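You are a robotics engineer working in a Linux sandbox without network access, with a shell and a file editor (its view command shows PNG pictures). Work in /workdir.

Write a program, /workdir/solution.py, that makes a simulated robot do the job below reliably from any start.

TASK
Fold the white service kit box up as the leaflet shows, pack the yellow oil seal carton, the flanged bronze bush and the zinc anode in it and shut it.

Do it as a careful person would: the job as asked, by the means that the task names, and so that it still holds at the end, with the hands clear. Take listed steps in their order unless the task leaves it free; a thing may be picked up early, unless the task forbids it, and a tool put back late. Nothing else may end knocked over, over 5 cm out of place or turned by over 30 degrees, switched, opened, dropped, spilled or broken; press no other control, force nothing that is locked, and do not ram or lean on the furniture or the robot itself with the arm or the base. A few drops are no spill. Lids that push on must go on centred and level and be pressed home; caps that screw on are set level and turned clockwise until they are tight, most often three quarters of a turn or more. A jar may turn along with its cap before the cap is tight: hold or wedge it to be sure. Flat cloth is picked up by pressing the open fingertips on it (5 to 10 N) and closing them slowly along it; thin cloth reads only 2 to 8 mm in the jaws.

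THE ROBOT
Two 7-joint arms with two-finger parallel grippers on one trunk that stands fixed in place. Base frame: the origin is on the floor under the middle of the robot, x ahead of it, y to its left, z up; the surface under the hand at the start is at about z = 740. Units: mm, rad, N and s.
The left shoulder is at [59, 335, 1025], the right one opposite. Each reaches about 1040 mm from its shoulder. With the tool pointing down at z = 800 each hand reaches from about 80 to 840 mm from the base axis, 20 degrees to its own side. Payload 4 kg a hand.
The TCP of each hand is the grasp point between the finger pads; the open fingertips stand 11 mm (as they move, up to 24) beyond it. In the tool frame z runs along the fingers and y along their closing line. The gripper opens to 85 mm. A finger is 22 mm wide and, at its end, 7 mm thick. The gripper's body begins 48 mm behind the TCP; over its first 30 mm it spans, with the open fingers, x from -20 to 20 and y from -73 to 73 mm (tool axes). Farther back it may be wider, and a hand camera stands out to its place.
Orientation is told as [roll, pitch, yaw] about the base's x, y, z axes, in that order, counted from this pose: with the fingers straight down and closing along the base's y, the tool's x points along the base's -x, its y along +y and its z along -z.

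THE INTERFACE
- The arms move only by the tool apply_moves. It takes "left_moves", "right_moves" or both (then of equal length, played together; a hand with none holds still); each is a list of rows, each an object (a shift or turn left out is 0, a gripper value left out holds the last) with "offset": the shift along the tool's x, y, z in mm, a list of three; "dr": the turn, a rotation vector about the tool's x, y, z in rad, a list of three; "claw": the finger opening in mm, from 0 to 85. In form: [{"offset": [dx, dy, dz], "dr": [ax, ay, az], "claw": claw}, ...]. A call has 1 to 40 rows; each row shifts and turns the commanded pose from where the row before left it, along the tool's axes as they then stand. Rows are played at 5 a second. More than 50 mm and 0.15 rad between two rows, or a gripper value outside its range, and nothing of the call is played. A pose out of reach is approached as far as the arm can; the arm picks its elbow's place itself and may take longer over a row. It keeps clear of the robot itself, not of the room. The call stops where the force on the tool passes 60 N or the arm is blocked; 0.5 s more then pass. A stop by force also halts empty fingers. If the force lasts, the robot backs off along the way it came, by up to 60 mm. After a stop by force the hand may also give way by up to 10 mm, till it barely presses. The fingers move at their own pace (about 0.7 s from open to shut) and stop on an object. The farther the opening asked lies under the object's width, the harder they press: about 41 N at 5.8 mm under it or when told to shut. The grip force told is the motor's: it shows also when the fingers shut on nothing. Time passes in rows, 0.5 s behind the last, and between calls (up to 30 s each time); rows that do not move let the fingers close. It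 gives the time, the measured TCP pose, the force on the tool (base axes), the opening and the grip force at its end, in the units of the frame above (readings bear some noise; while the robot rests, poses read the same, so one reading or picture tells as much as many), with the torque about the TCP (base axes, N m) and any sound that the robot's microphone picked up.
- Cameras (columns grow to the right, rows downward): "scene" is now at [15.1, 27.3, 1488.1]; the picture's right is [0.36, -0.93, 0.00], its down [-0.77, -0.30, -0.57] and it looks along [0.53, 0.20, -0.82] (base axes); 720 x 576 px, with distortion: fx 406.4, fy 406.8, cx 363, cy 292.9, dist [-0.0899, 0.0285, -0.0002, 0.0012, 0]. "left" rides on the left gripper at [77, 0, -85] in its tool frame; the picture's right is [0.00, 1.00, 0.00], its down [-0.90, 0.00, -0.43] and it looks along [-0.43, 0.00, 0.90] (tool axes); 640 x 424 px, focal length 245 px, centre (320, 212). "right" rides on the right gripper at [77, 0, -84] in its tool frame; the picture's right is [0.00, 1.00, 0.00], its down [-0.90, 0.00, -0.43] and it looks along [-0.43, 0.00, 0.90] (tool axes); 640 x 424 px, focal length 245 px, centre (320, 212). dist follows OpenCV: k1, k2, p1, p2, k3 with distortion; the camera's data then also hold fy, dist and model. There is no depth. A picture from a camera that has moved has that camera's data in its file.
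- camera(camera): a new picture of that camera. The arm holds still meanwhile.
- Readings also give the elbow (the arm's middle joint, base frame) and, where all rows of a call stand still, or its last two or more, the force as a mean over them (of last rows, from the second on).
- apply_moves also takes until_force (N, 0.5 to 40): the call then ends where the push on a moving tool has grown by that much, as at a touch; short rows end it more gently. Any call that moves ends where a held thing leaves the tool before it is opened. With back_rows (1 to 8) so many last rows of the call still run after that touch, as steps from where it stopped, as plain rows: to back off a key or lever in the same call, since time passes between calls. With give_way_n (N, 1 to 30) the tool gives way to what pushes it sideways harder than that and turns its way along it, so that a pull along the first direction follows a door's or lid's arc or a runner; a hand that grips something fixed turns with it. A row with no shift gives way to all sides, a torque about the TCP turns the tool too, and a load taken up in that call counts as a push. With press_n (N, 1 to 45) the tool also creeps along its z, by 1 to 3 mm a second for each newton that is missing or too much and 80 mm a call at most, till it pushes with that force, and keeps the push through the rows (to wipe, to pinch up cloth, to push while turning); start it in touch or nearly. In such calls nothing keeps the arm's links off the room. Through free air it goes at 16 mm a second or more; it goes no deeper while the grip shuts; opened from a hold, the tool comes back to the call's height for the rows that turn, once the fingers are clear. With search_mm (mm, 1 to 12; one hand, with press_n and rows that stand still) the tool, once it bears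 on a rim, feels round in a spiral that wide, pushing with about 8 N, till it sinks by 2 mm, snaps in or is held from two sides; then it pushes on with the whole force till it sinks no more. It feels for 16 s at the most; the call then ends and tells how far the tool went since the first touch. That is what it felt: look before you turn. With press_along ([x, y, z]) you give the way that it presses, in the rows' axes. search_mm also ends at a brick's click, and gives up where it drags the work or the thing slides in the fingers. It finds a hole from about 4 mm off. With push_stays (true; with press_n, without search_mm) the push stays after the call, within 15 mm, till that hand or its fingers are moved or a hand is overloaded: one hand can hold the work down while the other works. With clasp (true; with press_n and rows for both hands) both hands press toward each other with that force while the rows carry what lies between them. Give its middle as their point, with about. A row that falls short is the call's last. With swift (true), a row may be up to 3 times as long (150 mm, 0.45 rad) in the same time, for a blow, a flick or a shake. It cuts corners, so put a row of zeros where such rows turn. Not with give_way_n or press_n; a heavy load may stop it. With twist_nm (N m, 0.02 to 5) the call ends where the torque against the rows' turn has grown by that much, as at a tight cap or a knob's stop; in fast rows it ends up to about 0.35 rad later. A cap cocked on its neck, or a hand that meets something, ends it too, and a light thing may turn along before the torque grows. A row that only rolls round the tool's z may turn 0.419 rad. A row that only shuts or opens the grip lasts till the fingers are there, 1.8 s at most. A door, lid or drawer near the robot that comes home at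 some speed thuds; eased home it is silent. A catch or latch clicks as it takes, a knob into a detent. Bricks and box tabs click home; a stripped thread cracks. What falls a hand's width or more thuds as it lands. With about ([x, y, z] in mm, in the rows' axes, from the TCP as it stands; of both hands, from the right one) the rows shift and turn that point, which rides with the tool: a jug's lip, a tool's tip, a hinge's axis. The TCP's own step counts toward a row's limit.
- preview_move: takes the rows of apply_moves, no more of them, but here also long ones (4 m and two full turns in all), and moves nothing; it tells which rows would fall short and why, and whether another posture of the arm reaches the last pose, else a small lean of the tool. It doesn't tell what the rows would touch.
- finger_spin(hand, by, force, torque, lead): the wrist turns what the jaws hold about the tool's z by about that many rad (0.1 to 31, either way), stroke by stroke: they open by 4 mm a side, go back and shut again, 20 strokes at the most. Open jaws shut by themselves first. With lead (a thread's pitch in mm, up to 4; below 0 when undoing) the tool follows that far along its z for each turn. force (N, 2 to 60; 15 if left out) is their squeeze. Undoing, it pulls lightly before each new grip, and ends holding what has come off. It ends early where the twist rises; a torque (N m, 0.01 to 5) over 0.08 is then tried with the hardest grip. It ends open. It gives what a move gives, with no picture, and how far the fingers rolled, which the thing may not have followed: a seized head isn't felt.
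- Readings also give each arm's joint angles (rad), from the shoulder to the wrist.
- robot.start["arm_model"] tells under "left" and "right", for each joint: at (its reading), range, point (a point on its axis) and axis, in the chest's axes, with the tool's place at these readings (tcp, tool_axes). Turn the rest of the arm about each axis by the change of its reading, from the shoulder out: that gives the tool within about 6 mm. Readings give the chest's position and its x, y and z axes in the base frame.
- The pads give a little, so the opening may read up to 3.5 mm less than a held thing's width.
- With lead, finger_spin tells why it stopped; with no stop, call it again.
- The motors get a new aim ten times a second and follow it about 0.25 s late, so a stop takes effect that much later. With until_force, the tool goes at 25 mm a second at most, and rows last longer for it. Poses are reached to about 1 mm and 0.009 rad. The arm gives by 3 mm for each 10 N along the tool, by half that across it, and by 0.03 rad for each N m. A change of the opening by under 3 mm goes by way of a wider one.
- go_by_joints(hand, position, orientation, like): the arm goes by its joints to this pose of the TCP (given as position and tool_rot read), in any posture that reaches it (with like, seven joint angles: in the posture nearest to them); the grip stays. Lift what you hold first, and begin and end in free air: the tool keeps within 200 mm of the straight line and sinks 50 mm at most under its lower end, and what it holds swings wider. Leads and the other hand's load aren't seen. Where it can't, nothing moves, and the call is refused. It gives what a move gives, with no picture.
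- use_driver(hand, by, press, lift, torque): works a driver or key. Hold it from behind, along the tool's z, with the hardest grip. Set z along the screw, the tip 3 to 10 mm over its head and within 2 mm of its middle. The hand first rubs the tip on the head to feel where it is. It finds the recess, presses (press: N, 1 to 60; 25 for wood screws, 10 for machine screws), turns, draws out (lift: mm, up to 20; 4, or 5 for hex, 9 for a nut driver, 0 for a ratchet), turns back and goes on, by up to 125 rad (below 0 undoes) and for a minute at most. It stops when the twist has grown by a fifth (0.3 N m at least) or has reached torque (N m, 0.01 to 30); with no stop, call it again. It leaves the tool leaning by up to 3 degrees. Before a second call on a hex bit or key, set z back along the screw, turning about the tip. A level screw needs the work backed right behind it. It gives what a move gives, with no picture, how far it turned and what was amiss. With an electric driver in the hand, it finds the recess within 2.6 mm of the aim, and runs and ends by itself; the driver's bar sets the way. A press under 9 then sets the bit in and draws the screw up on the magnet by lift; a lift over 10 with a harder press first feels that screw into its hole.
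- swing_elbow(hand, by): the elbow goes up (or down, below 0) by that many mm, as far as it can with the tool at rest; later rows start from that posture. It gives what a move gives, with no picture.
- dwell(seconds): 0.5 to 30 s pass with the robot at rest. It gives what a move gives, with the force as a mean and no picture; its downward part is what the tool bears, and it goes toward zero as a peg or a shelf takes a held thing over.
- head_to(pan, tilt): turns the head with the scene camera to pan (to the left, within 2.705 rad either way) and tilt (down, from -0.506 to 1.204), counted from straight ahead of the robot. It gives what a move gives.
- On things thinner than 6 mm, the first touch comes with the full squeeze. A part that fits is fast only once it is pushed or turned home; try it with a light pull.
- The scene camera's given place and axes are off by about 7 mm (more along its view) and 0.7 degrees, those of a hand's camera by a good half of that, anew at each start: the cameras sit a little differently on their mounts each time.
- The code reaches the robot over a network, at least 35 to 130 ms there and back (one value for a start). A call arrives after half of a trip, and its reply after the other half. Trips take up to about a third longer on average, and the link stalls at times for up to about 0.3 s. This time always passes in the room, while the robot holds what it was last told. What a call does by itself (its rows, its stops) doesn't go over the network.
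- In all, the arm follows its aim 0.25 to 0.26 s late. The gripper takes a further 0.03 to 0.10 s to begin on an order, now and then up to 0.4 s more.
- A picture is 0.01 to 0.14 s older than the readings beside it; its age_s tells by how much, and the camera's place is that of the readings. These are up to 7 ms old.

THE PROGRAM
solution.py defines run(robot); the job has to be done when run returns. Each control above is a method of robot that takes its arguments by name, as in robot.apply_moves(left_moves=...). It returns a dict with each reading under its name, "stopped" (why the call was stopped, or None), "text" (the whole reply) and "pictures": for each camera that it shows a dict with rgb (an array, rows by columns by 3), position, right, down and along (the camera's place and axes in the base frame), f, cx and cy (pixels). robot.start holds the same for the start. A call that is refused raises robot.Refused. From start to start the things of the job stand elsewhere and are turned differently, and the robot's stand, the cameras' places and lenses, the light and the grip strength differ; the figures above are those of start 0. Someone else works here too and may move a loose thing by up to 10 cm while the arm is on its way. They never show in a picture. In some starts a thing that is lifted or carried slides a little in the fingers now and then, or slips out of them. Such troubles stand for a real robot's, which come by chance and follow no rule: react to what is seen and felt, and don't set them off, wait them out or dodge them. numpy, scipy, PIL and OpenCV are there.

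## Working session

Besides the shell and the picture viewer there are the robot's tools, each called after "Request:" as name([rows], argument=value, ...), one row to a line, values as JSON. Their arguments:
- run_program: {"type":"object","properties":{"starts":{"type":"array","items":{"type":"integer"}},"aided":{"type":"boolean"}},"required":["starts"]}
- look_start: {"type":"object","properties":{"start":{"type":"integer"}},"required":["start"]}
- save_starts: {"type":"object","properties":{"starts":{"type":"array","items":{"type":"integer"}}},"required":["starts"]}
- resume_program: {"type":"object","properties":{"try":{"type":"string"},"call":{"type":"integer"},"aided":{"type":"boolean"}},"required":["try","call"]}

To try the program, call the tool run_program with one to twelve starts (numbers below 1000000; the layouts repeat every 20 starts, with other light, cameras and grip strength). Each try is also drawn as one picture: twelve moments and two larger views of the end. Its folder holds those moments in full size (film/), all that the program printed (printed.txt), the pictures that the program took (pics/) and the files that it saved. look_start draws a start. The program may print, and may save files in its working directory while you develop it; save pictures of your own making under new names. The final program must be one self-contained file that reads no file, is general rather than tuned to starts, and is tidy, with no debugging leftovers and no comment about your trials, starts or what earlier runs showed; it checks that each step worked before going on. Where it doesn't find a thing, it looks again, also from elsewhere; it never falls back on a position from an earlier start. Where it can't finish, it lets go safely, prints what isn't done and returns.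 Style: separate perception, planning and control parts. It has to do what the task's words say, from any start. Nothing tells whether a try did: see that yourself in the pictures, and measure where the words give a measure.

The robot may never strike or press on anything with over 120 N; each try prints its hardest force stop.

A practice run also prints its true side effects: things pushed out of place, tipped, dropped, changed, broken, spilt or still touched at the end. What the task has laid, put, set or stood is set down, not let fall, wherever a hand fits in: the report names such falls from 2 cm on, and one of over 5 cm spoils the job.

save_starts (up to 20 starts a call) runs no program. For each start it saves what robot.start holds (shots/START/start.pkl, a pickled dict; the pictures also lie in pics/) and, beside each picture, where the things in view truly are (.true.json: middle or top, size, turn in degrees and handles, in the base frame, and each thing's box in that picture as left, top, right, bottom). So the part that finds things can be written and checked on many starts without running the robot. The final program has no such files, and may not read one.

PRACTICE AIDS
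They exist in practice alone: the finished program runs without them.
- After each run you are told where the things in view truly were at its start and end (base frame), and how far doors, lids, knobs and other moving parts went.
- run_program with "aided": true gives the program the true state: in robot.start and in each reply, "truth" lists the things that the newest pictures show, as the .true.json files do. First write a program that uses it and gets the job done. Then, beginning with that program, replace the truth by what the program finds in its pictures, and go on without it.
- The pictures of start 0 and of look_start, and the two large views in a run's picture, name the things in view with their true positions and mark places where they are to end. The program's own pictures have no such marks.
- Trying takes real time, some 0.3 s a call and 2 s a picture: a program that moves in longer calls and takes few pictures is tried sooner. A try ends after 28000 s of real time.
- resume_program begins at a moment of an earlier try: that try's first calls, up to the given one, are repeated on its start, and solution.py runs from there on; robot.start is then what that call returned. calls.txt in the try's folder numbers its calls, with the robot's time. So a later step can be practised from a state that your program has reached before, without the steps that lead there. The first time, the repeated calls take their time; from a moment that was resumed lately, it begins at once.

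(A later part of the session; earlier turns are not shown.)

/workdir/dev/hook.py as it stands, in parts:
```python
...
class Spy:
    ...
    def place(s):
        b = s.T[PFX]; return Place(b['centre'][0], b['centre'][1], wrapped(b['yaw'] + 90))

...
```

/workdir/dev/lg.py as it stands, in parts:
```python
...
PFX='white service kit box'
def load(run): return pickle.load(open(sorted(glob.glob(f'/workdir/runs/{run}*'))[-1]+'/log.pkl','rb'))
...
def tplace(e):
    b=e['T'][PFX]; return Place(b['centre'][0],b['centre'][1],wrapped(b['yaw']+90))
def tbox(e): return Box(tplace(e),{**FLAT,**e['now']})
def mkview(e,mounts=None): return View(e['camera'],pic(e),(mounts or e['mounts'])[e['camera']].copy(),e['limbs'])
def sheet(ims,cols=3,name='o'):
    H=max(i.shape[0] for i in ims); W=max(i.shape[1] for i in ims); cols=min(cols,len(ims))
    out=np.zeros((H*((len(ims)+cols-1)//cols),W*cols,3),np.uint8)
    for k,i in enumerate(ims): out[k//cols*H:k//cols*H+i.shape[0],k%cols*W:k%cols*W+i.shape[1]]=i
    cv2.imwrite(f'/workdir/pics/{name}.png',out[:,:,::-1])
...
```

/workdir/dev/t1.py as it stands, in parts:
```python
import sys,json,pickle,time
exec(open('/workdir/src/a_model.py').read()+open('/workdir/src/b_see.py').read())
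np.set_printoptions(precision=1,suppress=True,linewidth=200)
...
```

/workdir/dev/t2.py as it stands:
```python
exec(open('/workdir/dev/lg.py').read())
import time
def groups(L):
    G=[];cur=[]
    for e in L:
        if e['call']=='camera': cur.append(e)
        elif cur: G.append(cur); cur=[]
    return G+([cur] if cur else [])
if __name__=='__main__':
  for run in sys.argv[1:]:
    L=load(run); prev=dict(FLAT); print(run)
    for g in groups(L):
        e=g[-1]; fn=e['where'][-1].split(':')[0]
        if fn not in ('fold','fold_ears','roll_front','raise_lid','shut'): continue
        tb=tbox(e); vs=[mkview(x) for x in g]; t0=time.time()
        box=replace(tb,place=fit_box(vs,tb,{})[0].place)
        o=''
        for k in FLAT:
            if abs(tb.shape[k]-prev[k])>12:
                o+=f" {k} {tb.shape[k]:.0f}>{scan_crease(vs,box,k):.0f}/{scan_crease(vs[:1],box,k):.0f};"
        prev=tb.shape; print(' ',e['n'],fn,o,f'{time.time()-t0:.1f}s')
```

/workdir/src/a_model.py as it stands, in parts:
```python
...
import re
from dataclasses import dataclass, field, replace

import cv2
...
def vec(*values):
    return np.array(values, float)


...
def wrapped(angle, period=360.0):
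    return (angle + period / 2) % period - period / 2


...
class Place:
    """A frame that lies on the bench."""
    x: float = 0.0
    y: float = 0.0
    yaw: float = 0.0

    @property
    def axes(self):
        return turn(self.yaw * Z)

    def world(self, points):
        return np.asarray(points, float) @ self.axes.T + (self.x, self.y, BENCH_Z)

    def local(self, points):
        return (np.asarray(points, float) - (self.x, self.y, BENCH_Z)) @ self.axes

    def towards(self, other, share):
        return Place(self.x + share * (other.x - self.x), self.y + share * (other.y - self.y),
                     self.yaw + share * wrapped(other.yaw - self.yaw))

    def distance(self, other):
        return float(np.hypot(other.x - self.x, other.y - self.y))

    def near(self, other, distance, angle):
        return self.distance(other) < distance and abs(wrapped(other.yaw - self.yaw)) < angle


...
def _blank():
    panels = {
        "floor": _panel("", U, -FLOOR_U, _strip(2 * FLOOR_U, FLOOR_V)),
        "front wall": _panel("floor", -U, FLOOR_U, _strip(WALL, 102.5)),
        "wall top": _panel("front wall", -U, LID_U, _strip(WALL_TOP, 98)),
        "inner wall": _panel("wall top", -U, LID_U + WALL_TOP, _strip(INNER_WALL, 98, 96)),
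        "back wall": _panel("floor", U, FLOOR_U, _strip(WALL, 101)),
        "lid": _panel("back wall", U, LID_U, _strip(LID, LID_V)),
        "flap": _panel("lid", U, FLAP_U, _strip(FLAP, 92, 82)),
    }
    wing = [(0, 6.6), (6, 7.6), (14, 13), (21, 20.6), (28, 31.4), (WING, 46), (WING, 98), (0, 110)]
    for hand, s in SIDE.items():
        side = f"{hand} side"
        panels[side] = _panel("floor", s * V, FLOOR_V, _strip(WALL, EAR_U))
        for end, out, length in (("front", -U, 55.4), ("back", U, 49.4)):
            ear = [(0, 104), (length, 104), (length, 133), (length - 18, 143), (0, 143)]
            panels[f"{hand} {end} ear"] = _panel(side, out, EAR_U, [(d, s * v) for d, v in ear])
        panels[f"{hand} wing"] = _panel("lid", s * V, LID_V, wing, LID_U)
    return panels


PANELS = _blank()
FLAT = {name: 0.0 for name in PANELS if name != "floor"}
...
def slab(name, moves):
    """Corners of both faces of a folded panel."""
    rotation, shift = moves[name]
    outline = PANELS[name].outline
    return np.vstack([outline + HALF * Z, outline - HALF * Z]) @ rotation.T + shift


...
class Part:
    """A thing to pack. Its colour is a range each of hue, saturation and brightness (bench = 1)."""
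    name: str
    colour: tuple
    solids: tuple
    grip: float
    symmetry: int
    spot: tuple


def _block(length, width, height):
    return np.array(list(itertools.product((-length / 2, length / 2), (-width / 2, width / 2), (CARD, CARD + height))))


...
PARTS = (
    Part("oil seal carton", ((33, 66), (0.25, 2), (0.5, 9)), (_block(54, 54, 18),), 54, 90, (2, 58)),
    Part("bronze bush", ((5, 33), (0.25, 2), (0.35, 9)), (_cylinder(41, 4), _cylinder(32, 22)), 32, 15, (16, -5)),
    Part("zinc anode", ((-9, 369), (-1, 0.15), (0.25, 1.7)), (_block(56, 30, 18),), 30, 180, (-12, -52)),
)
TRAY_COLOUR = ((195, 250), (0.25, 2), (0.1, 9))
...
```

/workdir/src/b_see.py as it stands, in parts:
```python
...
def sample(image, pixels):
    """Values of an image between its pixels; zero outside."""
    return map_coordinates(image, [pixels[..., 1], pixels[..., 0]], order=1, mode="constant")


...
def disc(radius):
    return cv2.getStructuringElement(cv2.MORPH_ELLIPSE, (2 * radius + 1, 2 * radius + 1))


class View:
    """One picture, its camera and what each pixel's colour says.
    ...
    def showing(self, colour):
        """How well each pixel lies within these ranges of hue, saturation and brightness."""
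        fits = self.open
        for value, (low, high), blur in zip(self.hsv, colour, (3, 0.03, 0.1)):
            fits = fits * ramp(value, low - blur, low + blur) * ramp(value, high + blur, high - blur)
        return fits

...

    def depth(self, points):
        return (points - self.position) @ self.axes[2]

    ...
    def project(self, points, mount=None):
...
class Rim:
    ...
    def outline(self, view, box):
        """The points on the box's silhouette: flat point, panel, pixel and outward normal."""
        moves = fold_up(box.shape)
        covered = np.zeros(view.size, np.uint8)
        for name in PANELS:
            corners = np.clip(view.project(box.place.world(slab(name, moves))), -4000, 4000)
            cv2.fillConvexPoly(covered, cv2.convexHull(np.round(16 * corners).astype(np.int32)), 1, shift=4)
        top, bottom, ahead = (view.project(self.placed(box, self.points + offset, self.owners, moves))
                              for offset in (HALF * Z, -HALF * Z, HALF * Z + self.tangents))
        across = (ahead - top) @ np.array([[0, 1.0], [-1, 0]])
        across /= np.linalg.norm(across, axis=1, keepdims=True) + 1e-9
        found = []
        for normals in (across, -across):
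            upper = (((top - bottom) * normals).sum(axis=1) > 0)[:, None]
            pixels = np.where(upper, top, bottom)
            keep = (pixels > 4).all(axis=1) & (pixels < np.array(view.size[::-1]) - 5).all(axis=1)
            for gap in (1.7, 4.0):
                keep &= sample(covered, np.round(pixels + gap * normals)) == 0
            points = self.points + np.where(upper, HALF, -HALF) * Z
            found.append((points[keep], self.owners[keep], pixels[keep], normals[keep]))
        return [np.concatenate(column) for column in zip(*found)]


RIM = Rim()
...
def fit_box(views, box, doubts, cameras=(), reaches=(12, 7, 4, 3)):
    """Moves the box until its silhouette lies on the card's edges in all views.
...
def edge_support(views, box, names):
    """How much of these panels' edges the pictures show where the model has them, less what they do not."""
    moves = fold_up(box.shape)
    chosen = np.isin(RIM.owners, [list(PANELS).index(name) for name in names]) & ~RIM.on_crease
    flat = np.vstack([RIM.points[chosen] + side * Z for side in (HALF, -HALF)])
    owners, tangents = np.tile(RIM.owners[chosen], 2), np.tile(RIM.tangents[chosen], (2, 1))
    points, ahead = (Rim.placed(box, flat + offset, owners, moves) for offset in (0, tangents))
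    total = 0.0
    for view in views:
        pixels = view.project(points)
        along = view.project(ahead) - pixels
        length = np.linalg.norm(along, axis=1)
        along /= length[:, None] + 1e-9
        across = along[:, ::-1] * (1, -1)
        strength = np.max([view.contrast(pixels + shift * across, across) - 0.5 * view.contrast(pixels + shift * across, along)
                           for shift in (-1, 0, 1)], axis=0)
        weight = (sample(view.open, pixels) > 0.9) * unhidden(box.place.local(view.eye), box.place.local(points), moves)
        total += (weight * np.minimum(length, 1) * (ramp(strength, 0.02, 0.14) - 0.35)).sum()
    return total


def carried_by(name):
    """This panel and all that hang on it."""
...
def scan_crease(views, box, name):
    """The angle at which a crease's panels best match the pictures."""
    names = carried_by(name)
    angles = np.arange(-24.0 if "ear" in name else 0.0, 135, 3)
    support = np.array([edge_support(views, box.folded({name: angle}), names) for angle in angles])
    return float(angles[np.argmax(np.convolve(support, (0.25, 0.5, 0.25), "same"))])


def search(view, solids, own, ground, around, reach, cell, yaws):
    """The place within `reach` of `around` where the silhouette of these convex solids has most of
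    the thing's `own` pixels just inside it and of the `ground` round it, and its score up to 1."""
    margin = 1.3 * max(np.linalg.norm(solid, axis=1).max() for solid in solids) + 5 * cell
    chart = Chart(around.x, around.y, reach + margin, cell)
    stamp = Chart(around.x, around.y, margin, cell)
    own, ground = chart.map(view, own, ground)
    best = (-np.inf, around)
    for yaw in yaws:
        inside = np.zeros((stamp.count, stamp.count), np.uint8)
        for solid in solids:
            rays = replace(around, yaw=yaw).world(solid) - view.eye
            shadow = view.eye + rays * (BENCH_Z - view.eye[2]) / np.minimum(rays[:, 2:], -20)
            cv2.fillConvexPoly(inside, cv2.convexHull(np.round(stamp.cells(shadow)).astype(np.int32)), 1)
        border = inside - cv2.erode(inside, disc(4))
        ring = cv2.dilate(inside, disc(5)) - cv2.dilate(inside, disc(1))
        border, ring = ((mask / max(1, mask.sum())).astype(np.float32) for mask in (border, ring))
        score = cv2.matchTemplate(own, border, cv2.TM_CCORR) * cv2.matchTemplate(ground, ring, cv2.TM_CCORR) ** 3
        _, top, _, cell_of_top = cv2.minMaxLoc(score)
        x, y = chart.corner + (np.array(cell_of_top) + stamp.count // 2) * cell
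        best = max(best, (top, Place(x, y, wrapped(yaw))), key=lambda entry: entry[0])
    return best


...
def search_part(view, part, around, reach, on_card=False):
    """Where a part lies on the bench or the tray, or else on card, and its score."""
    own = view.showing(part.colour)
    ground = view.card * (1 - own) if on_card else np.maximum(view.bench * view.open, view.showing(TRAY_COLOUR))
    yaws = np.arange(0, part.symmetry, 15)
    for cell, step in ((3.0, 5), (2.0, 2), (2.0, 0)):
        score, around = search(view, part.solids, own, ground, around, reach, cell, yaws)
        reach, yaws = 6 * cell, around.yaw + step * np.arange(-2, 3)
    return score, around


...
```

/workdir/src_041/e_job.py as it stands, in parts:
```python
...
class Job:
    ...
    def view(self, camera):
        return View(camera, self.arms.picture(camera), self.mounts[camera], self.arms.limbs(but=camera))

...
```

```bash
cd /workdir; sed -i 's/    own = view.showing(part.colour)$/    own = view.showing(part.colour) * (1 - view.bench)/' src/b_see.py; python3 dev/t5.py; python3 dev/t5.py 041_start8 041_start4 | grep '1203\|find'; cat > /tmp/q.py <<'E'
exec(open('/workdir/dev/lg.py').read())
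import json
ims=[]
def add(v,c,r,sc):
    x,y=v.project(np.array(c,float)).astype(int); part=PARTS[2]
    own=v.showing(part.colour)*(1-v.bench); g=np.maximum(v.bench*v.open,v.showing(TRAY_COLOUR))
    for im in (v.rgb.astype(np.uint8),(255*np.dstack([own,g,1-v.open])).astype(np.uint8)):
        ims.append(cv2.resize(im[max(0,y-r):y+r,max(0,x-r):x+r],(200,200),interpolation=cv2.INTER_NEAREST))
for s in (1,3,9,14,18,13):
    st=pickle.load(open(f'/workdir/shots/{s}/start.pkl','rb'))
    t=json.load(open(f'/workdir/shots/{s}/pics/000_scene.true.json')); t=t['things'] if isinstance(t,dict) else t
    add(View('scene',st['pictures']['scene'],np.zeros(6),np.zeros((0,4))),[x for x in t if x['name']=='zinc anode'][0]['centre'],33,3)
for run,ns in (('041_start8',(214,225,236)),):
    for e in load(run):
        if e['n'] in ns: add(mkview(e),e['T']['zinc anode']['centre'],66,1)
sheet(ims,6)
E
python3 /tmp/q.py
```

```text
0  0.73 [3. 3. 3.] 0.52 [2. 4. 0.] 0.38 [-5.  1. -2.] 0.5
1  0.76 [13. -4.  2.] 0.48 [11. -1.  0.] 0.39 [ 18.  -2. -15.] 0.5
2  0.77 [13. 14.  0.] 0.49 [14. 14.  0.] 0.36 [ 22.   9. -18.] 0.5
3  0.62 [ 8. 14.  2.] 0.32 [11. 17.  0.] 0.31 [  1.  23. -26.] 0.6
4  0.54 [-2.  0. -4.] 0.26 [-11.   1.   0.] 0.30 [ 9. -7.  6.] 0.6
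5  0.60 [12.  7. -3.] 0.40 [11.  5.  0.] 0.26 [ 4.  9. 12.] 0.4
6  0.67 [-4. -6. -1.] 0.34 [-11.  -6.   0.] 0.29 [-12.  -1.   4.] 0.5
7  0.65 [ 7.  6. -1.] 0.32 [10.  8.  0.] 0.27 [21. -3.  5.] 0.5
8  0.66 [1. 5. 2.] 0.37 [3. 3. 0.] 0.37 [11.  5.  1.] 0.5
9  0.66 [ 9. -3. -4.] 0.24 [10.  3.  0.] 0.33 [ 0. -6.  0.] 0.5
10  0.06 [ 7. 17. 12.] 0.23 [9. 9. 0.] 0.31 [-1.  8. -3.] 0.5
11  0.66 [19.  2. -3.] 0.29 [21.  1.  0.] 0.33 [14. -7. -4.] 0.5
12  0.72 [12. -5.  1.] 0.46 [13. -5.  0.] 0.36 [5. 0. 4.] 0.5
13  0.72 [  3. -13.   2.] 0.50 [  1. -12.   0.] 0.37 [ -6.  -9. -20.] 0.4
14  0.63 [-5. -2. -5.] 0.30 [-3. -6.  0.] 0.26 [-13.   1.  33.] 0.4
15  0.71 [11. -3.  0.] 0.33 [10. -1.  0.] 0.34 [ 0. -5. -3.] 0.5
16  0.63 [-8. -3.  2.] 0.31 [-5. -1.  0.] 0.31 [-16.   2.   0.] 0.4
17  0.78 [-2.  1. -1.] 0.43 [-2.  3.  0.] 0.32 [-9.  9.  1.] 0.4
18  0.68 [19. -5.  0.] 0.36 [18. -7.  0.] 0.31 [ 31. -16.  -6.] 0.5
19  0.74 [  3. -11.  -1.] 0.35 [ 5. -9.  0.] 0.34 [-4. -7. 19.] 0.5
041_start8 3 find_blank:1059 scene  0.68 [1. 5. 0.] 0.37 [3. 5. 0.] 0.35 [-5.  1. -4.]
041_start8 214 pack:1203 right  0.78 [1. 0. 2.] 0.76 [ 1. -1.  0.] 0.40 [ 3. -6.  2.]
041_start8 225 pack:1203 right  0.00 [-142. -192.  -11.] 0.78 [ 1. -1.  0.] 0.45 [ -3.  -7. -14.]
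041_start8 236 pack:1203 right  0.00 [-142. -192.  -11.] 0.00 [-142. -192.    0.] 0.61 [ 1. -1. -4.]
041_start4 3 find_blank:1059 scene  0.55 [-4.  1. -4.] 0.30 [-1.  5.  0.] 0.30 [-15.  -4.  -6.]
041_start4 240 pack:1203 right  0.78 [-1. -1. -1.] 0.72 [-2. -2.  0.] 0.40 [-16.  -4.   1.]
041_start4 251 pack:1203 right  -0.00 [-142. -192.  -27.] 0.76 [-1. -3.  0.] 0.44 [ 2. -6.  3.]
041_start4 262 pack:1203 right  -0.00 [-142. -192.  -27.] -0.00 [-142. -192.    0.] 0.62 [0. 0. 1.]
```

View /workdir/pics/o.png

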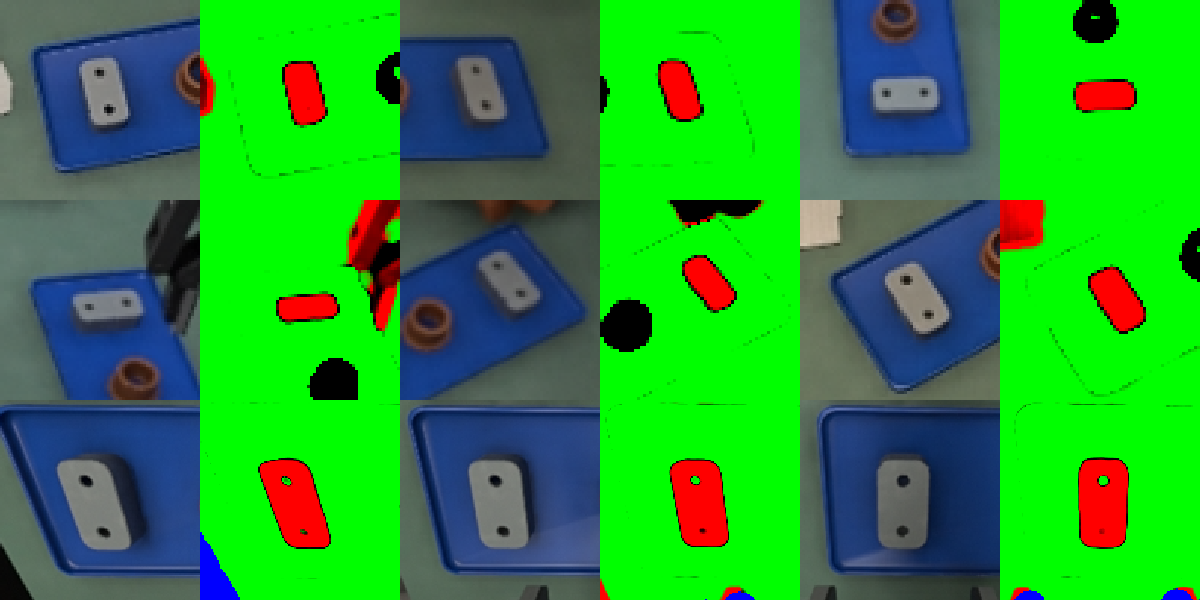

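```bash
cd /workdir; python3 - <<'E'
p='src/a_model.py'; s=open(p).read()
s=s.replace("((-9, 369), (-1, 0.15), (0.25, 1.7)), (_block(56, 30, 18),)","((-9, 369), (-1, 0.17), (0.55, 1.9)), (_block(55, 29, 18)[1::2],)")
s=s.replace('''Its colour is a range each of hue, saturation and brightness (bench = 1)."""''','''Its colour is a range each of hue, saturation and brightness (bench = 1),
    and its solids are the pieces of it that show that colour."""''')
open(p,'w').write(s)
p='src/b_see.py'; s=open(p).read()
s=s.replace("cv2.dilate(inside, disc(5)) - cv2.dilate(inside, disc(1))","cv2.dilate(inside, disc(5)) - inside")
s=s.replace("(3.0, 5), (2.0, 2), (2.0, 0)","(3.0, 5), (2.0, 2), (1.5, 1)")
open(p,'w').write(s)
E
python3 dev/t5.py; python3 dev/t5.py 041_start8 041_start4
```

```text
0  0.54 [3. 4. 3.] 0.39 [1. 4. 0.] 0.56 [-0.  4.  0.] 0.5
1  0.51 [12. -4.  2.] 0.35 [10. -2.  0.] 0.51 [ 6.  1. -3.] 0.4
2  0.57 [13. 14. -1.] 0.36 [12. 14.  0.] 0.51 [ 8. 16. -1.] 0.4
3  0.47 [ 9. 14. -2.] 0.20 [12. 17.  0.] 0.47 [ 6. 21. -5.] 0.4
4  0.33 [-4.  1.  1.] 0.17 [-4. -4.  0.] 0.38 [-10.  -2.  -2.] 0.6
5  0.45 [12.  6.  3.] 0.27 [12.  5.  0.] 0.38 [8. 7. 4.] 0.6
6  0.48 [-5. -6. -1.] 0.23 [-10.  -6.   0.] 0.36 [-9. -3.  0.] 0.5
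7  0.50 [7. 6. 2.] 0.23 [11.  7.  0.] 0.34 [ 4. 12.  0.] 0.4
8  0.50 [2. 4. 2.] 0.24 [4. 4. 0.] 0.49 [0. 4. 2.] 0.5
9  0.39 [ 9. -2.  4.] 0.16 [10.  2.  0.] 0.48 [2. 0. 0.] 0.5
10  0.04 [ 6. 20. 16.] 0.14 [-0. 14.  0.] 0.42 [ 2. 12. -1.] 0.6
11  0.45 [20.  2. -1.] 0.19 [22.  1.  0.] 0.47 [12.  3.  2.] 0.6
12  0.51 [12. -5.  1.] 0.31 [12. -5.  0.] 0.55 [ 8. -5.  0.] 0.6
13  0.54 [  2. -13.   0.] 0.34 [  1. -10.   0.] 0.49 [-1. -9.  4.] 0.6
14  0.48 [-6. -2. -2.] 0.19 [-5. -7.  0.] 0.44 [-10.  -3.   5.] 0.5
15  0.41 [11. -2.  2.] 0.21 [12.  0.  0.] 0.52 [ 4. -2. -2.] 0.4
16  0.38 [-8. -5.  1.] 0.19 [-5. -2.  0.] 0.39 [-13.  -2.   0.] 0.5
17  0.60 [-2.  1.  1.] 0.31 [-4.  2.  0.] 0.45 [-8.  2.  2.] 0.6
18  0.51 [18. -5.  2.] 0.19 [15. -7.  0.] 0.50 [16. -6. -2.] 0.5
19  0.48 [  4. -11.  -1.] 0.21 [ 6. -9.  0.] 0.47 [-0. -7. -4.] 0.4
041_start8 3 find_blank:1059 scene  0.50 [1. 5. 0.] 0.25 [4. 4. 0.] 0.50 [-2.  3.  0.]
041_start8 214 pack:1203 right  0.68 [ 0. -2.  0.] 0.67 [ 1. -2.  0.] 0.72 [2. 0. 2.]
041_start8 218 pack:1212 scene  0.04 [-191.  130.    3.] 0.26 [4. 0. 0.] 0.54 [ 0.  1. -1.]
041_start8 219 pack:1213 right  0.02 [-50.  22.   0.] 0.00 [ 15. 106.   0.] 0.00 [-26.  70.  36.]
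041_start8 223 pack:1218 right  0.04 [ 4. 54.  2.] 0.00 [84. 86.  0.] 0.06 [107. 116.  66.]
041_start8 225 pack:1203 right  0.00 [-142. -192.  -11.] 0.67 [ 1. -0.  0.] 0.74 [2. 1. 0.]
041_start8 229 pack:1212 scene  0.03 [-36.  42.  -9.] 0.02 [-201.  -22.    0.] 0.55 [0. 0. 0.]
041_start8 230 pack:1213 right  0.01 [15. 33.  3.] 0.01 [-64.  96.   0.] 0.07 [110. 112. -14.]
041_start8 234 pack:1218 right  0.02 [11. 42. -1.] 0.01 [-62.  94.   0.] 0.01 [106. 118. -71.]
041_start8 236 pack:1203 right  0.00 [-142. -192.  -11.] 0.00 [-142. -192.    0.] 0.72 [1. 1. 0.]
041_start8 240 pack:1212 scene  0.03 [-42.  35.  -3.] 0.10 [ 194. -436.    0.] 0.12 [-62. -36.  52.]
041_start8 241 pack:1213 right  0.00 [-54. -12. -17.] 0.00 [  88. -110.    0.] 0.11 [-96. -42.  72.]
041_start8 245 pack:1218 right  0.00 [-50. -11.   0.] 0.00 [ 86. -98.   0.] 0.10 [-90. -53. -33.]
041_start4 3 find_blank:1059 scene  0.34 [-4.  1. -1.] 0.20 [-0.  5.  0.] 0.38 [-10.  -3.  -2.]
041_start4 240 pack:1203 right  0.67 [-1. -2.  1.] 0.65 [-2. -0.  0.] 0.71 [1. 0. 0.]
041_start4 244 pack:1212 scene  0.04 [-74. 164.  -2.] 0.09 [-20.  22.   0.] 0.39 [-6. -4. -2.]
041_start4 245 pack:1213 right  0.01 [  26. -140.    1.] 0.00 [-142. -192.    0.] 0.00 [56. 39.  7.]
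041_start4 249 pack:1218 right  0.03 [-9. 50. -4.] 0.00 [112. 112.   0.] 0.00 [142. 122. -42.]
041_start4 251 pack:1203 right  0.00 [-142. -192.  -27.] 0.67 [-1. -2.  0.] 0.74 [-0.  0. -3.]
041_start4 255 pack:1212 scene  0.03 [-10.  54.   1.] 0.05 [-76. 156.   0.] 0.40 [-6.  4. -2.]
041_start4 256 pack:1213 right  0.00 [36. 36. -1.] 0.00 [  22. -114.    0.] 0.00 [ 41.  63. -53.]
041_start4 260 pack:1218 right  0.01 [-6. 34. -6.] 0.00 [-36.  96.   0.] 0.01 [-94.  98. -74.]
041_start4 262 pack:1203 right  0.00 [-142. -192.  -27.] -0.00 [-142. -192.    0.] 0.72 [-2.  0.  1.]
041_start4 266 pack:1212 scene  0.03 [-10.  54.   1.] 0.04 [-72. 158.   0.] 0.13 [265. 215.  78.]
041_start4 267 pack:1213 right  0.00 [ 132. -122.   -4.] 0.00 [114. -75.   0.] 0.07 [144. -34.  57.]
041_start4 271 pack:1218 right  0.00 [  92. -176.   12.] 0.00 [113. -81.   0.] 0.08 [  7. -81.  -5.]
```

```bash
cd /workdir; python3 - <<'E'
p='src/b_see.py'; s=open(p).read()
s=s.replace('''        covered = np.zeros(view.size, np.uint8)
        for name in PANELS:
            corners = np.clip(view.project(box.place.world(slab(name, moves))), -4000, 4000)
            cv2.fillConvexPoly(covered, cv2.convexHull(np.round(16 * corners).astype(np.int32)), 1, shift=4)
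''','''        covered = view.silhouette(box)
''')
s=s.replace('''    def depth(self''','''    def silhouette(self, box):
        covered = np.zeros(self.size, np.uint8)
        for solid in box.solids:
            corners = np.clip(self.project(box.place.world(solid)), -4000, 4000)
            cv2.fillConvexPoly(covered, cv2.convexHull(np.round(16 * corners).astype(np.int32)), 1, shift=4)
        return covered

    def depth(self''')
s=s.replace('''    chosen = np.isin(RIM.owners, [list(PANELS).index(name) for name in names]) & ~RIM.on_crease
''','''    sharp = np.array([box.shape.get(name, 0) > 30 for name in PANELS])
    chosen = np.isin(RIM.owners, [list(PANELS).index(name) for name in names]) & ~RIM.on_crease
''')
s=s.replace('''    return total


def carried_by''','''        total += K[0] * (view.silhouette(box) * (K[1] * view.card - view.bench * view.open)).sum()
    return total


K = [0.02, 0.3]


def carried_by''')
open(p,'w').write(s)
p='src/a_model.py'; s=open(p).read()
s=s.replace('''    @property
    def solids(self):''','''    @cached_property
    def solids(self):''').replace("from dataclasses import dataclass, field, replace\n","from dataclasses import dataclass, replace\nfrom functools import cached_property\n")
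open(p,'w').write(s)
E
cat > /tmp/q.py <<'E'
exec(open('/workdir/dev/t2.py').read().split("if __name__")[0])
for run in sys.argv[1:]:
    L=load(run); prev=dict(FLAT); print(run)
    for g in groups(L):
        e=g[-1]; fn=e['where'][-1].split(':')[0]
        if fn not in ('fold','fold_ears','roll_front','raise_lid','shut'): continue
        tb=tbox(e); vs=[mkview(x) for x in g]; t0=time.time()
        box=replace(tb,place=fit_box(vs,tb,{})[0].place)
        o=''
        for k in FLAT:
            if abs(tb.shape[k]-prev[k])>12 or (fn in('raise_lid','shut') and k in ('lid','flap','back wall')):
                o+=f" {k} {tb.shape[k]:.0f}>"
                for K[:] in ([0,0],[0.02,0],[0.02,0.3],[0.01,1]): o+=f"{scan_crease(vs,box,k):.0f}/"
        prev=tb.shape; print(' ',e['n'],fn,len(vs),o,f'{time.time()-t0:.1f}s')
E
python3 /tmp/q.py 041_start8 041_start4
```

```text
041_start8
  38 fold 2  right side 84>84/84/84/84/ 4.1s
  58 fold 2  left side 83>84/84/84/84/ 4.0s
  71 fold_ears 2  left front ear 88>90/90/90/90/ left back ear 88>90/90/90/90/ 7.8s
  93 fold_ears 2  right front ear 89>90/90/90/90/ right back ear 89>90/90/90/90/ 7.0s
  132 roll_front 3  front wall 89>90/90/90/90/ wall top 90>93/93/93/93/ inner wall 89>90/90/90/90/ 15.2s
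  152 fold 2  right wing 91>90/90/90/90/ 3.9s
  172 fold 2  left wing 90>93/93/93/93/ 3.6s
  192 fold 2  flap 62>51/54/54/54/ 3.5s
  212 raise_lid 1  back wall 35>36/36/36/36/ lid 1>3/3/3/3/ flap 61>99/99/99/99/ 6.9s
  247 shut 1  back wall 35>36/36/36/36/ lid 1>3/3/3/3/ flap 61>99/99/99/99/ 7.7s
  249 shut 1  back wall 35>36/33/33/36/ lid 1>3/3/3/3/ flap 61>99/99/63/63/ 8.0s
  258 shut 1  back wall 91>93/93/93/93/ lid 63>90/90/90/90/ flap 61>48/48/48/48/ 7.7s
  267 shut 2  back wall 85>87/87/87/87/ lid 79>78/78/78/78/ flap 91>90/90/90/90/ 11.9s
  276 shut 3  back wall 87>87/87/87/87/ lid 93>93/93/93/93/ flap 87>30/132/114/114/ 15.1s
041_start4
  56 fold 2  right side 83>84/84/84/84/ 4.0s
  76 fold 2  left side 84>84/84/84/84/ 3.3s
  89 fold_ears 2  left front ear 88>87/87/87/87/ left back ear 88>90/90/90/90/ 6.2s
  110 fold_ears 2  right front ear 88>90/90/90/90/ right back ear 88>90/90/90/90/ 6.0s
  152 roll_front 3  front wall 89>90/90/90/90/ wall top 90>102/99/102/102/ inner wall 89>90/90/90/90/ 11.9s
  172 fold 2  right wing 88>90/90/90/90/ 2.7s
  192 fold 2  left wing 79>75/75/75/75/ 2.7s
  198 fold 2  left wing 99>99/99/99/99/ 2.7s
  218 fold 2  flap 64>21/60/60/60/ 2.8s
  238 raise_lid 1  back wall 36>57/39/39/39/ lid 4>27/27/27/27/ flap 59>99/99/93/93/ 5.5s
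  273 shut 1  back wall 35>39/36/36/36/ lid 3>27/27/27/3/ flap 59>102/102/102/102/ 5.3s
  275 shut 1  back wall 35>60/36/36/36/ lid 3>30/30/27/27/ flap 59>102/102/102/102/ 5.2s
  284 shut 1  back wall 91>93/93/93/93/ lid 65>66/66/66/66/ flap 59>48/48/48/48/ 5.9s
  293 shut 2  back wall 89>117/117/87/87/ lid 78>72/87/72/72/ flap 68>78/78/3/3/ 10.8s
  306 shut 3  back wall 51>51/51/51/51/ lid 54>126/126/54/54/ flap -6>3/0/3/3/ 13.7s
```

```bash
cd /workdir; sed -i '/^    sharp = np.array/d; /^K = \[0.02, 0.3\]/,+2d; s/total += K\[0\] \* (view.silhouette(box) \* (K\[1\] \* view.card/total += 0.02 * (view.silhouette(box) * (0.3 * view.card/' src/b_see.py; cat > /tmp/q.py <<'E'
exec(open('/workdir/dev/lg.py').read())
import json
np.set_printoptions(precision=3)
def stat(v,t,d=(0,0),z=9):
    P=Place(*t['centre'][:2],t['yaw']).world([(x+d[0],y+d[1],t['centre'][2]-740+z) for x in (-6,-3,0,3,6) for y in (-7,-3,3,7)])
    px=v.project(P); h,s,b=[sample(c,px) for c in v.hsv]
    return vec(np.median(s*np.cos(np.radians(h-215))),np.median(s),np.median(b))
for s in range(20):
    st=pickle.load(open(f'/workdir/shots/{s}/start.pkl','rb'))
    t=json.load(open(f'/workdir/shots/{s}/pics/000_scene.true.json')); t=t['things'] if isinstance(t,dict) else t
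    v=View('scene',st['pictures']['scene'],np.zeros(6),np.zeros((0,4)))
    a=dict([x for x in t if x['name']=='zinc anode'][0]); p=search_part(v,PARTS[2],Place(500,-50),420)[1]; a['centre']=[p.x,p.y,753]
    print(s,stat(v,a),stat(v,[x for x in t if x['name']==PFX][0],z=1))
for run in ('041_start8','041_start4'):
    for e in load(run):
        if e['call']=='camera' and e['where'][-1].startswith(('pack','shut')):
            v=mkview(e); t=e['T']['zinc anode']; print(e['n'],v.camera,t['centre'],stat(v,t),stat(v,t,(0,32),-9),stat(v,t,(0,-32),-9))
E
python3 /tmp/q.py
```

```text
0 [0.071 0.071 1.307] [0.    0.009 1.808]
1 [0.067 0.067 1.323] [-0.004  0.011  1.816]
2 [0.067 0.067 1.101] [-0.007  0.007  1.733]
3 [0.057 0.057 1.054] [-0.008  0.012  1.598]
4 [0.07  0.07  1.267] [-0.005  0.008  1.884]
5 [0.072 0.072 1.189] [0.02  0.02  1.757]
6 [0.063 0.063 1.131] [-0.002  0.007  1.729]
7 [0.068 0.069 1.075] [-0.012  0.017  1.637]
8 [0.064 0.064 1.313] [-0.002  0.013  1.833]
9 [0.061 0.062 1.201] [-0.018  0.018  1.705]
10 [0.079 0.079 1.288] [0.009 0.01  1.977]
11 [0.067 0.067 1.187] [-0.015  0.021  1.674]
12 [0.063 0.063 1.228] [-0.005  0.008  1.836]
13 [0.06  0.06  1.256] [-0.008  0.014  1.524]
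14 [0.066 0.067 1.211] [-0.014  0.018  1.799]
15 [0.064 0.065 1.263] [-0.003  0.006  1.843]
16 [0.073 0.073 1.21 ] [0.006 0.006 1.895]
17 [0.068 0.069 1.282] [0.004 0.009 1.79 ]
18 [0.048 0.048 0.927] [-0.011  0.016  1.744]
19 [0.066 0.066 1.188] [-0.005  0.008  1.753]
214 right [323.0, -112.0, 753.0] [0.071 0.071 1.251] [0.762 0.767 1.366] [0.666 0.672 1.308]
218 scene [323.0, -112.0, 753.0] [0.062 0.062 1.226] [0.805 0.809 1.098] [0.833 0.838 1.307]
219 right [323.0, -112.0, 753.0] [0. 0. 0.] [0. 0. 0.] [0. 0. 0.]
223 right [323.0, -112.0, 753.0] [0.    0.052 0.203] [0.001 0.154 0.121] [0.018 0.071 0.214]
225 right [323.0, -112.0, 753.0] [0.07  0.07  1.258] [0.651 0.66  1.34 ] [0.728 0.735 1.316]
229 scene [323.0, -112.0, 753.0] [0.063 0.063 1.302] [0.802 0.807 1.301] [0.833 0.837 1.354]
230 right [323.0, -112.0, 753.0] [-0.001  0.044  0.221] [-0.038  0.055  0.217] [0.783 0.789 1.289]
234 right [323.0, -112.0, 753.0] [-0.03   0.071  0.223] [-0.042  0.082  0.156] [0.193 0.248 0.256]
236 right [323.0, -112.0, 753.0] [0.059 0.059 0.974] [0.839 0.843 0.882] [0.751 0.757 1.213]
240 scene [439.0, 97.0, 815.0] [0.01  0.041 0.3  ] [-0.008  0.056  0.165] [-0.043  0.044  1.139]
241 right [439.0, 97.0, 815.0] [0.046 0.047 0.485] [-0.078  0.082  0.387] [-0.054  0.057  0.53 ]
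245 right [438.0, 98.0, 752.0] [0.055 0.056 0.944] [-0.043  0.044  0.816] [-0.026  0.026  1.261]
247 scene [438.0, 98.0, 752.0] [0.062 0.062 1.273] [0.005 0.012 1.59 ] [-0.011  0.016  1.458]
249 scene [438.0, 98.0, 752.0] [0.007 0.077 0.26 ] [-0.008  0.023  0.483] [0.049 0.052 1.707]
258 scene [438.0, 99.0, 752.0] [-0.027  0.027  1.371] [-0.03   0.03   1.403] [-0.023  0.024  1.241]
266 scene [436.0, 98.0, 752.0] [-0.027  0.027  1.37 ] [-0.025  0.025  1.271] [-0.023  0.024  1.146]
267 left [436.0, 98.0, 752.0] [-0.026  0.026  0.95 ] [-0.008  0.02   1.19 ] [-0.008  0.016  0.855]
274 scene [436.0, 98.0, 752.0] [-0.001  0.013  1.7  ] [0.001 0.011 1.68 ] [-0.008  0.018  1.429]
275 left [436.0, 98.0, 752.0] [-0.011  0.083  0.182] [0.005 0.02  0.921] [0.027 0.11  0.186]
276 right [436.0, 98.0, 752.0] [0.001 0.007 1.898] [-0.001  0.005  1.984] [-0.001  0.005  1.914]
240 right [551.0, -117.0, 753.0] [0.07  0.07  1.323] [0.734 0.74  1.442] [0.494 0.498 1.392]
244 scene [551.0, -117.0, 753.0] [0.087 0.087 1.405] [0.824 0.827 1.477] [0.87  0.873 1.381]
245 right [551.0, -117.0, 753.0] [0. 0. 0.] [0. 0. 0.] [0. 0. 0.]
249 right [551.0, -117.0, 753.0] [0. 0. 0.] [0. 0. 0.] [0. 0. 0.]
251 right [551.0, -117.0, 753.0] [0.069 0.069 1.316] [0.591 0.6   1.456] [0.681 0.69  1.35 ]
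255 scene [551.0, -117.0, 753.0] [0.083 0.083 1.352] [0.817 0.82  1.448] [0.868 0.871 1.331]
256 right [551.0, -117.0, 753.0] [0. 0. 0.] [0. 0. 0.] [0. 0. 0.]
260 right [551.0, -117.0, 753.0] [0. 0. 0.] [-0.114  0.123  0.077] [-0.093  0.1    0.19 ]
262 right [551.0, -117.0, 753.0] [0.062 0.063 1.053] [0.831 0.835 0.966] [0.745 0.752 1.223]
266 scene [466.0, 138.0, 808.0] [0.037 0.044 1.   ] [0.041 0.044 0.951] [-0.049  0.049  0.961]
267 right [466.0, 138.0, 809.0] [0.043 0.043 0.49 ] [-0.032  0.032  0.574] [-0.024  0.026  0.63 ]
271 right [464.0, 139.0, 752.0] [0.034 0.035 0.711] [-0.038  0.039  0.928] [-0.023  0.027  1.01 ]
273 scene [464.0, 139.0, 752.0] [0.063 0.063 1.297] [-0.002  0.012  1.528] [-0.008  0.013  1.44 ]
275 scene [464.0, 139.0, 752.0] [-0.003  0.037  0.165] [0.025 0.031 0.943] [-0.015  0.017  1.309]
284 scene [464.0, 140.0, 752.0] [-0.018  0.019  1.27 ] [-0.014  0.015  1.558] [-0.031  0.033  0.95 ]
292 scene [467.0, 140.0, 752.0] [-0.006  0.013  1.563] [-0.002  0.013  1.804] [-0.018  0.022  1.046]
293 left [468.0, 140.0, 752.0] [-0.024  0.028  1.249] [-0.     0.025  1.356] [0.002 0.022 0.62 ]
304 scene [456.0, 134.0, 752.0] [0.062 0.062 1.424] [-0.002  0.014  1.683] [-0.009  0.014  1.423]
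305 left [456.0, 134.0, 752.0] [0.007 0.021 0.173] [0.049 0.067 0.141] [0.023 0.047 0.163]
306 right [456.0, 134.0, 752.0] [0.078 0.079 1.45 ] [-0.021  0.053  0.799] [0.004 0.01  1.418]
```

```bash
cd /workdir; sed -i 's/((-9, 369), (-1, 0.17), (0.55, 1.9))/((160, 270), (0.025, 0.18), (0.45, 1.9))/' src/a_model.py; sed -i 's/(3, 0.03, 0.1)/(3, 0.012, 0.1)/' src/b_see.py; python3 dev/t5.py | cut -c42- | tr '\n' ' '; cat > /tmp/q.py <<'E'
exec(open('/workdir/dev/lg.py').read())
def err(p,t,part): return vec(p.x-t['centre'][0],p.y-t['centre'][1],wrapped(p.yaw-t['yaw'],part.symmetry) if part.symmetry>20 else 0)
for run in ('041_start8','041_start4'):
    for e in load(run):
        if e['call']=='camera' and e['where'][-1].startswith(('pack:1218','shut')) :
            v=mkview(e); o=''
            for part in PARTS:
                tt=[x for k,x in e['T'].items() if k.endswith(part.name)][0]
                sc,p=search_part(v,part,tplace(e),100,True); o+=f' {sc:.2f} {err(p,tt,part).round()}'
            print(e['n'],v.camera,o)
E
echo; python3 /tmp/q.py
```

```text
-0.  4.  0.] 0.4 0.54 [ 8.  1. -3.] 0.5 0.57 [10. 16. -4.] 0.5 0.50 [ 6. 21. -3.] 0.4 0.41 [-10.  -1.  -2.] 0.4 0.42 [8. 7. 1.] 0.4 .] 0.40 [-9. -3.  0.] 0.4 7 [ 4. 11.  0.] 0.4 0. 4. 2.] 0.4 0.50 [2. 0. 0.] 0.4  0.46 [ 2. 12. -1.] 0.4  0.49 [12.  3.  2.] 0.4  0.58 [ 8. -5.  0.] 0.4    0.] 0.53 [-1. -9.  4.] 0.4  0.48 [-10.  -3.   5.] 0.4  0.55 [ 4. -2. -2.] 0.4  0.43 [-13.  -2.   0.] 0.4  0.50 [-8.  2.  2.] 0.4  0.54 [16. -6.  0.] 0.4 0.] 0.50 [-0. -7. -4.] 0.4 
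223 right  0.87 [2. 1. 0.] 0.06 [ 99. 344.   0.] 0.04 [ 72. 260.  58.]
234 right  0.61 [2. 0. 0.] 0.60 [1. 0. 0.] 0.00 [ 78. 222.   6.]
245 right  0.18 [  0. -16.  -2.] 0.84 [1. 0. 0.] 0.76 [ 2.  1. -2.]
247 scene  0.67 [2. 2. 0.] 0.67 [1. 2. 0.] 0.65 [-0.  0.  3.]
249 scene  0.63 [2. 2. 1.] 0.20 [1. 1. 0.] 0.04 [ 82. 133. -70.]
258 scene  -0.00 [-136. -187.  -11.] 0.00 [-134. -132.    0.] 0.01 [ 51.  10. -35.]
266 scene  0.00 [-135. -188.  -11.] 0.00 [-133. -133.    0.] 0.01 [-18. 148. -52.]
267 left  0.01 [28. 21. 24.] 0.02 [60. 88.  0.] 0.38 [ 48. 106.   0.]
274 scene  0.00 [-135. -188.  -11.] 0.00 [-133. -133.    0.] 0.06 [30.  0. 75.]
275 left  0.00 [ -6.  44. -15.] 0.00 [-48.  78.   0.] 0.00 [  9. 161. -72.]
276 right  0.07 [ -41. -106.   -1.] 0.07 [  1. -63.   0.] 0.42 [12. 24. -1.]
249 right  0.60 [ 1. -1.  0.] 0.02 [-103.  392.    0.] 0.06 [-206.  404.   65.]
260 right  0.56 [ 1.  0. -1.] 0.49 [ 1. -2.  0.] 0.10 [-194.  384.  -72.]
271 right  0.18 [  5. -19.   1.] 0.55 [0. 0. 0.] 0.40 [ 1. -2. -3.]
273 scene  0.64 [-0.  0. -1.] 0.68 [-1.  0.  0.] 0.64 [-3.  0.  0.]
275 scene  0.60 [-0.  0. -1.] 0.63 [-1.  1.  0.] 0.01 [-27.  42.  60.]
284 scene  0.03 [-107.   42.   35.] 0.12 [-110.   55.    0.] 0.01 [ 31.   0. -35.]
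292 scene  0.05 [-90.   3.  26.] 0.19 [-106.   54.    0.] 0.06 [ 40.   8. -86.]
293 left  0.01 [17. 28.  1.] 0.04 [-68.  76.   0.] 0.30 [30. 88. -1.]
304 scene  0.67 [-0.  0. -1.] 0.73 [-1.  0.  0.] 0.61 [-5.  0. -2.]
305 left  0.00 [-8. 48.  0.] 0.00 [-52.  72.   0.] 0.00 [-10. 167. -58.]
306 right  0.04 [ -48. -119.    4.] 0.03 [-53. -74.   0.] 0.54 [ 0. -1.  2.]
```

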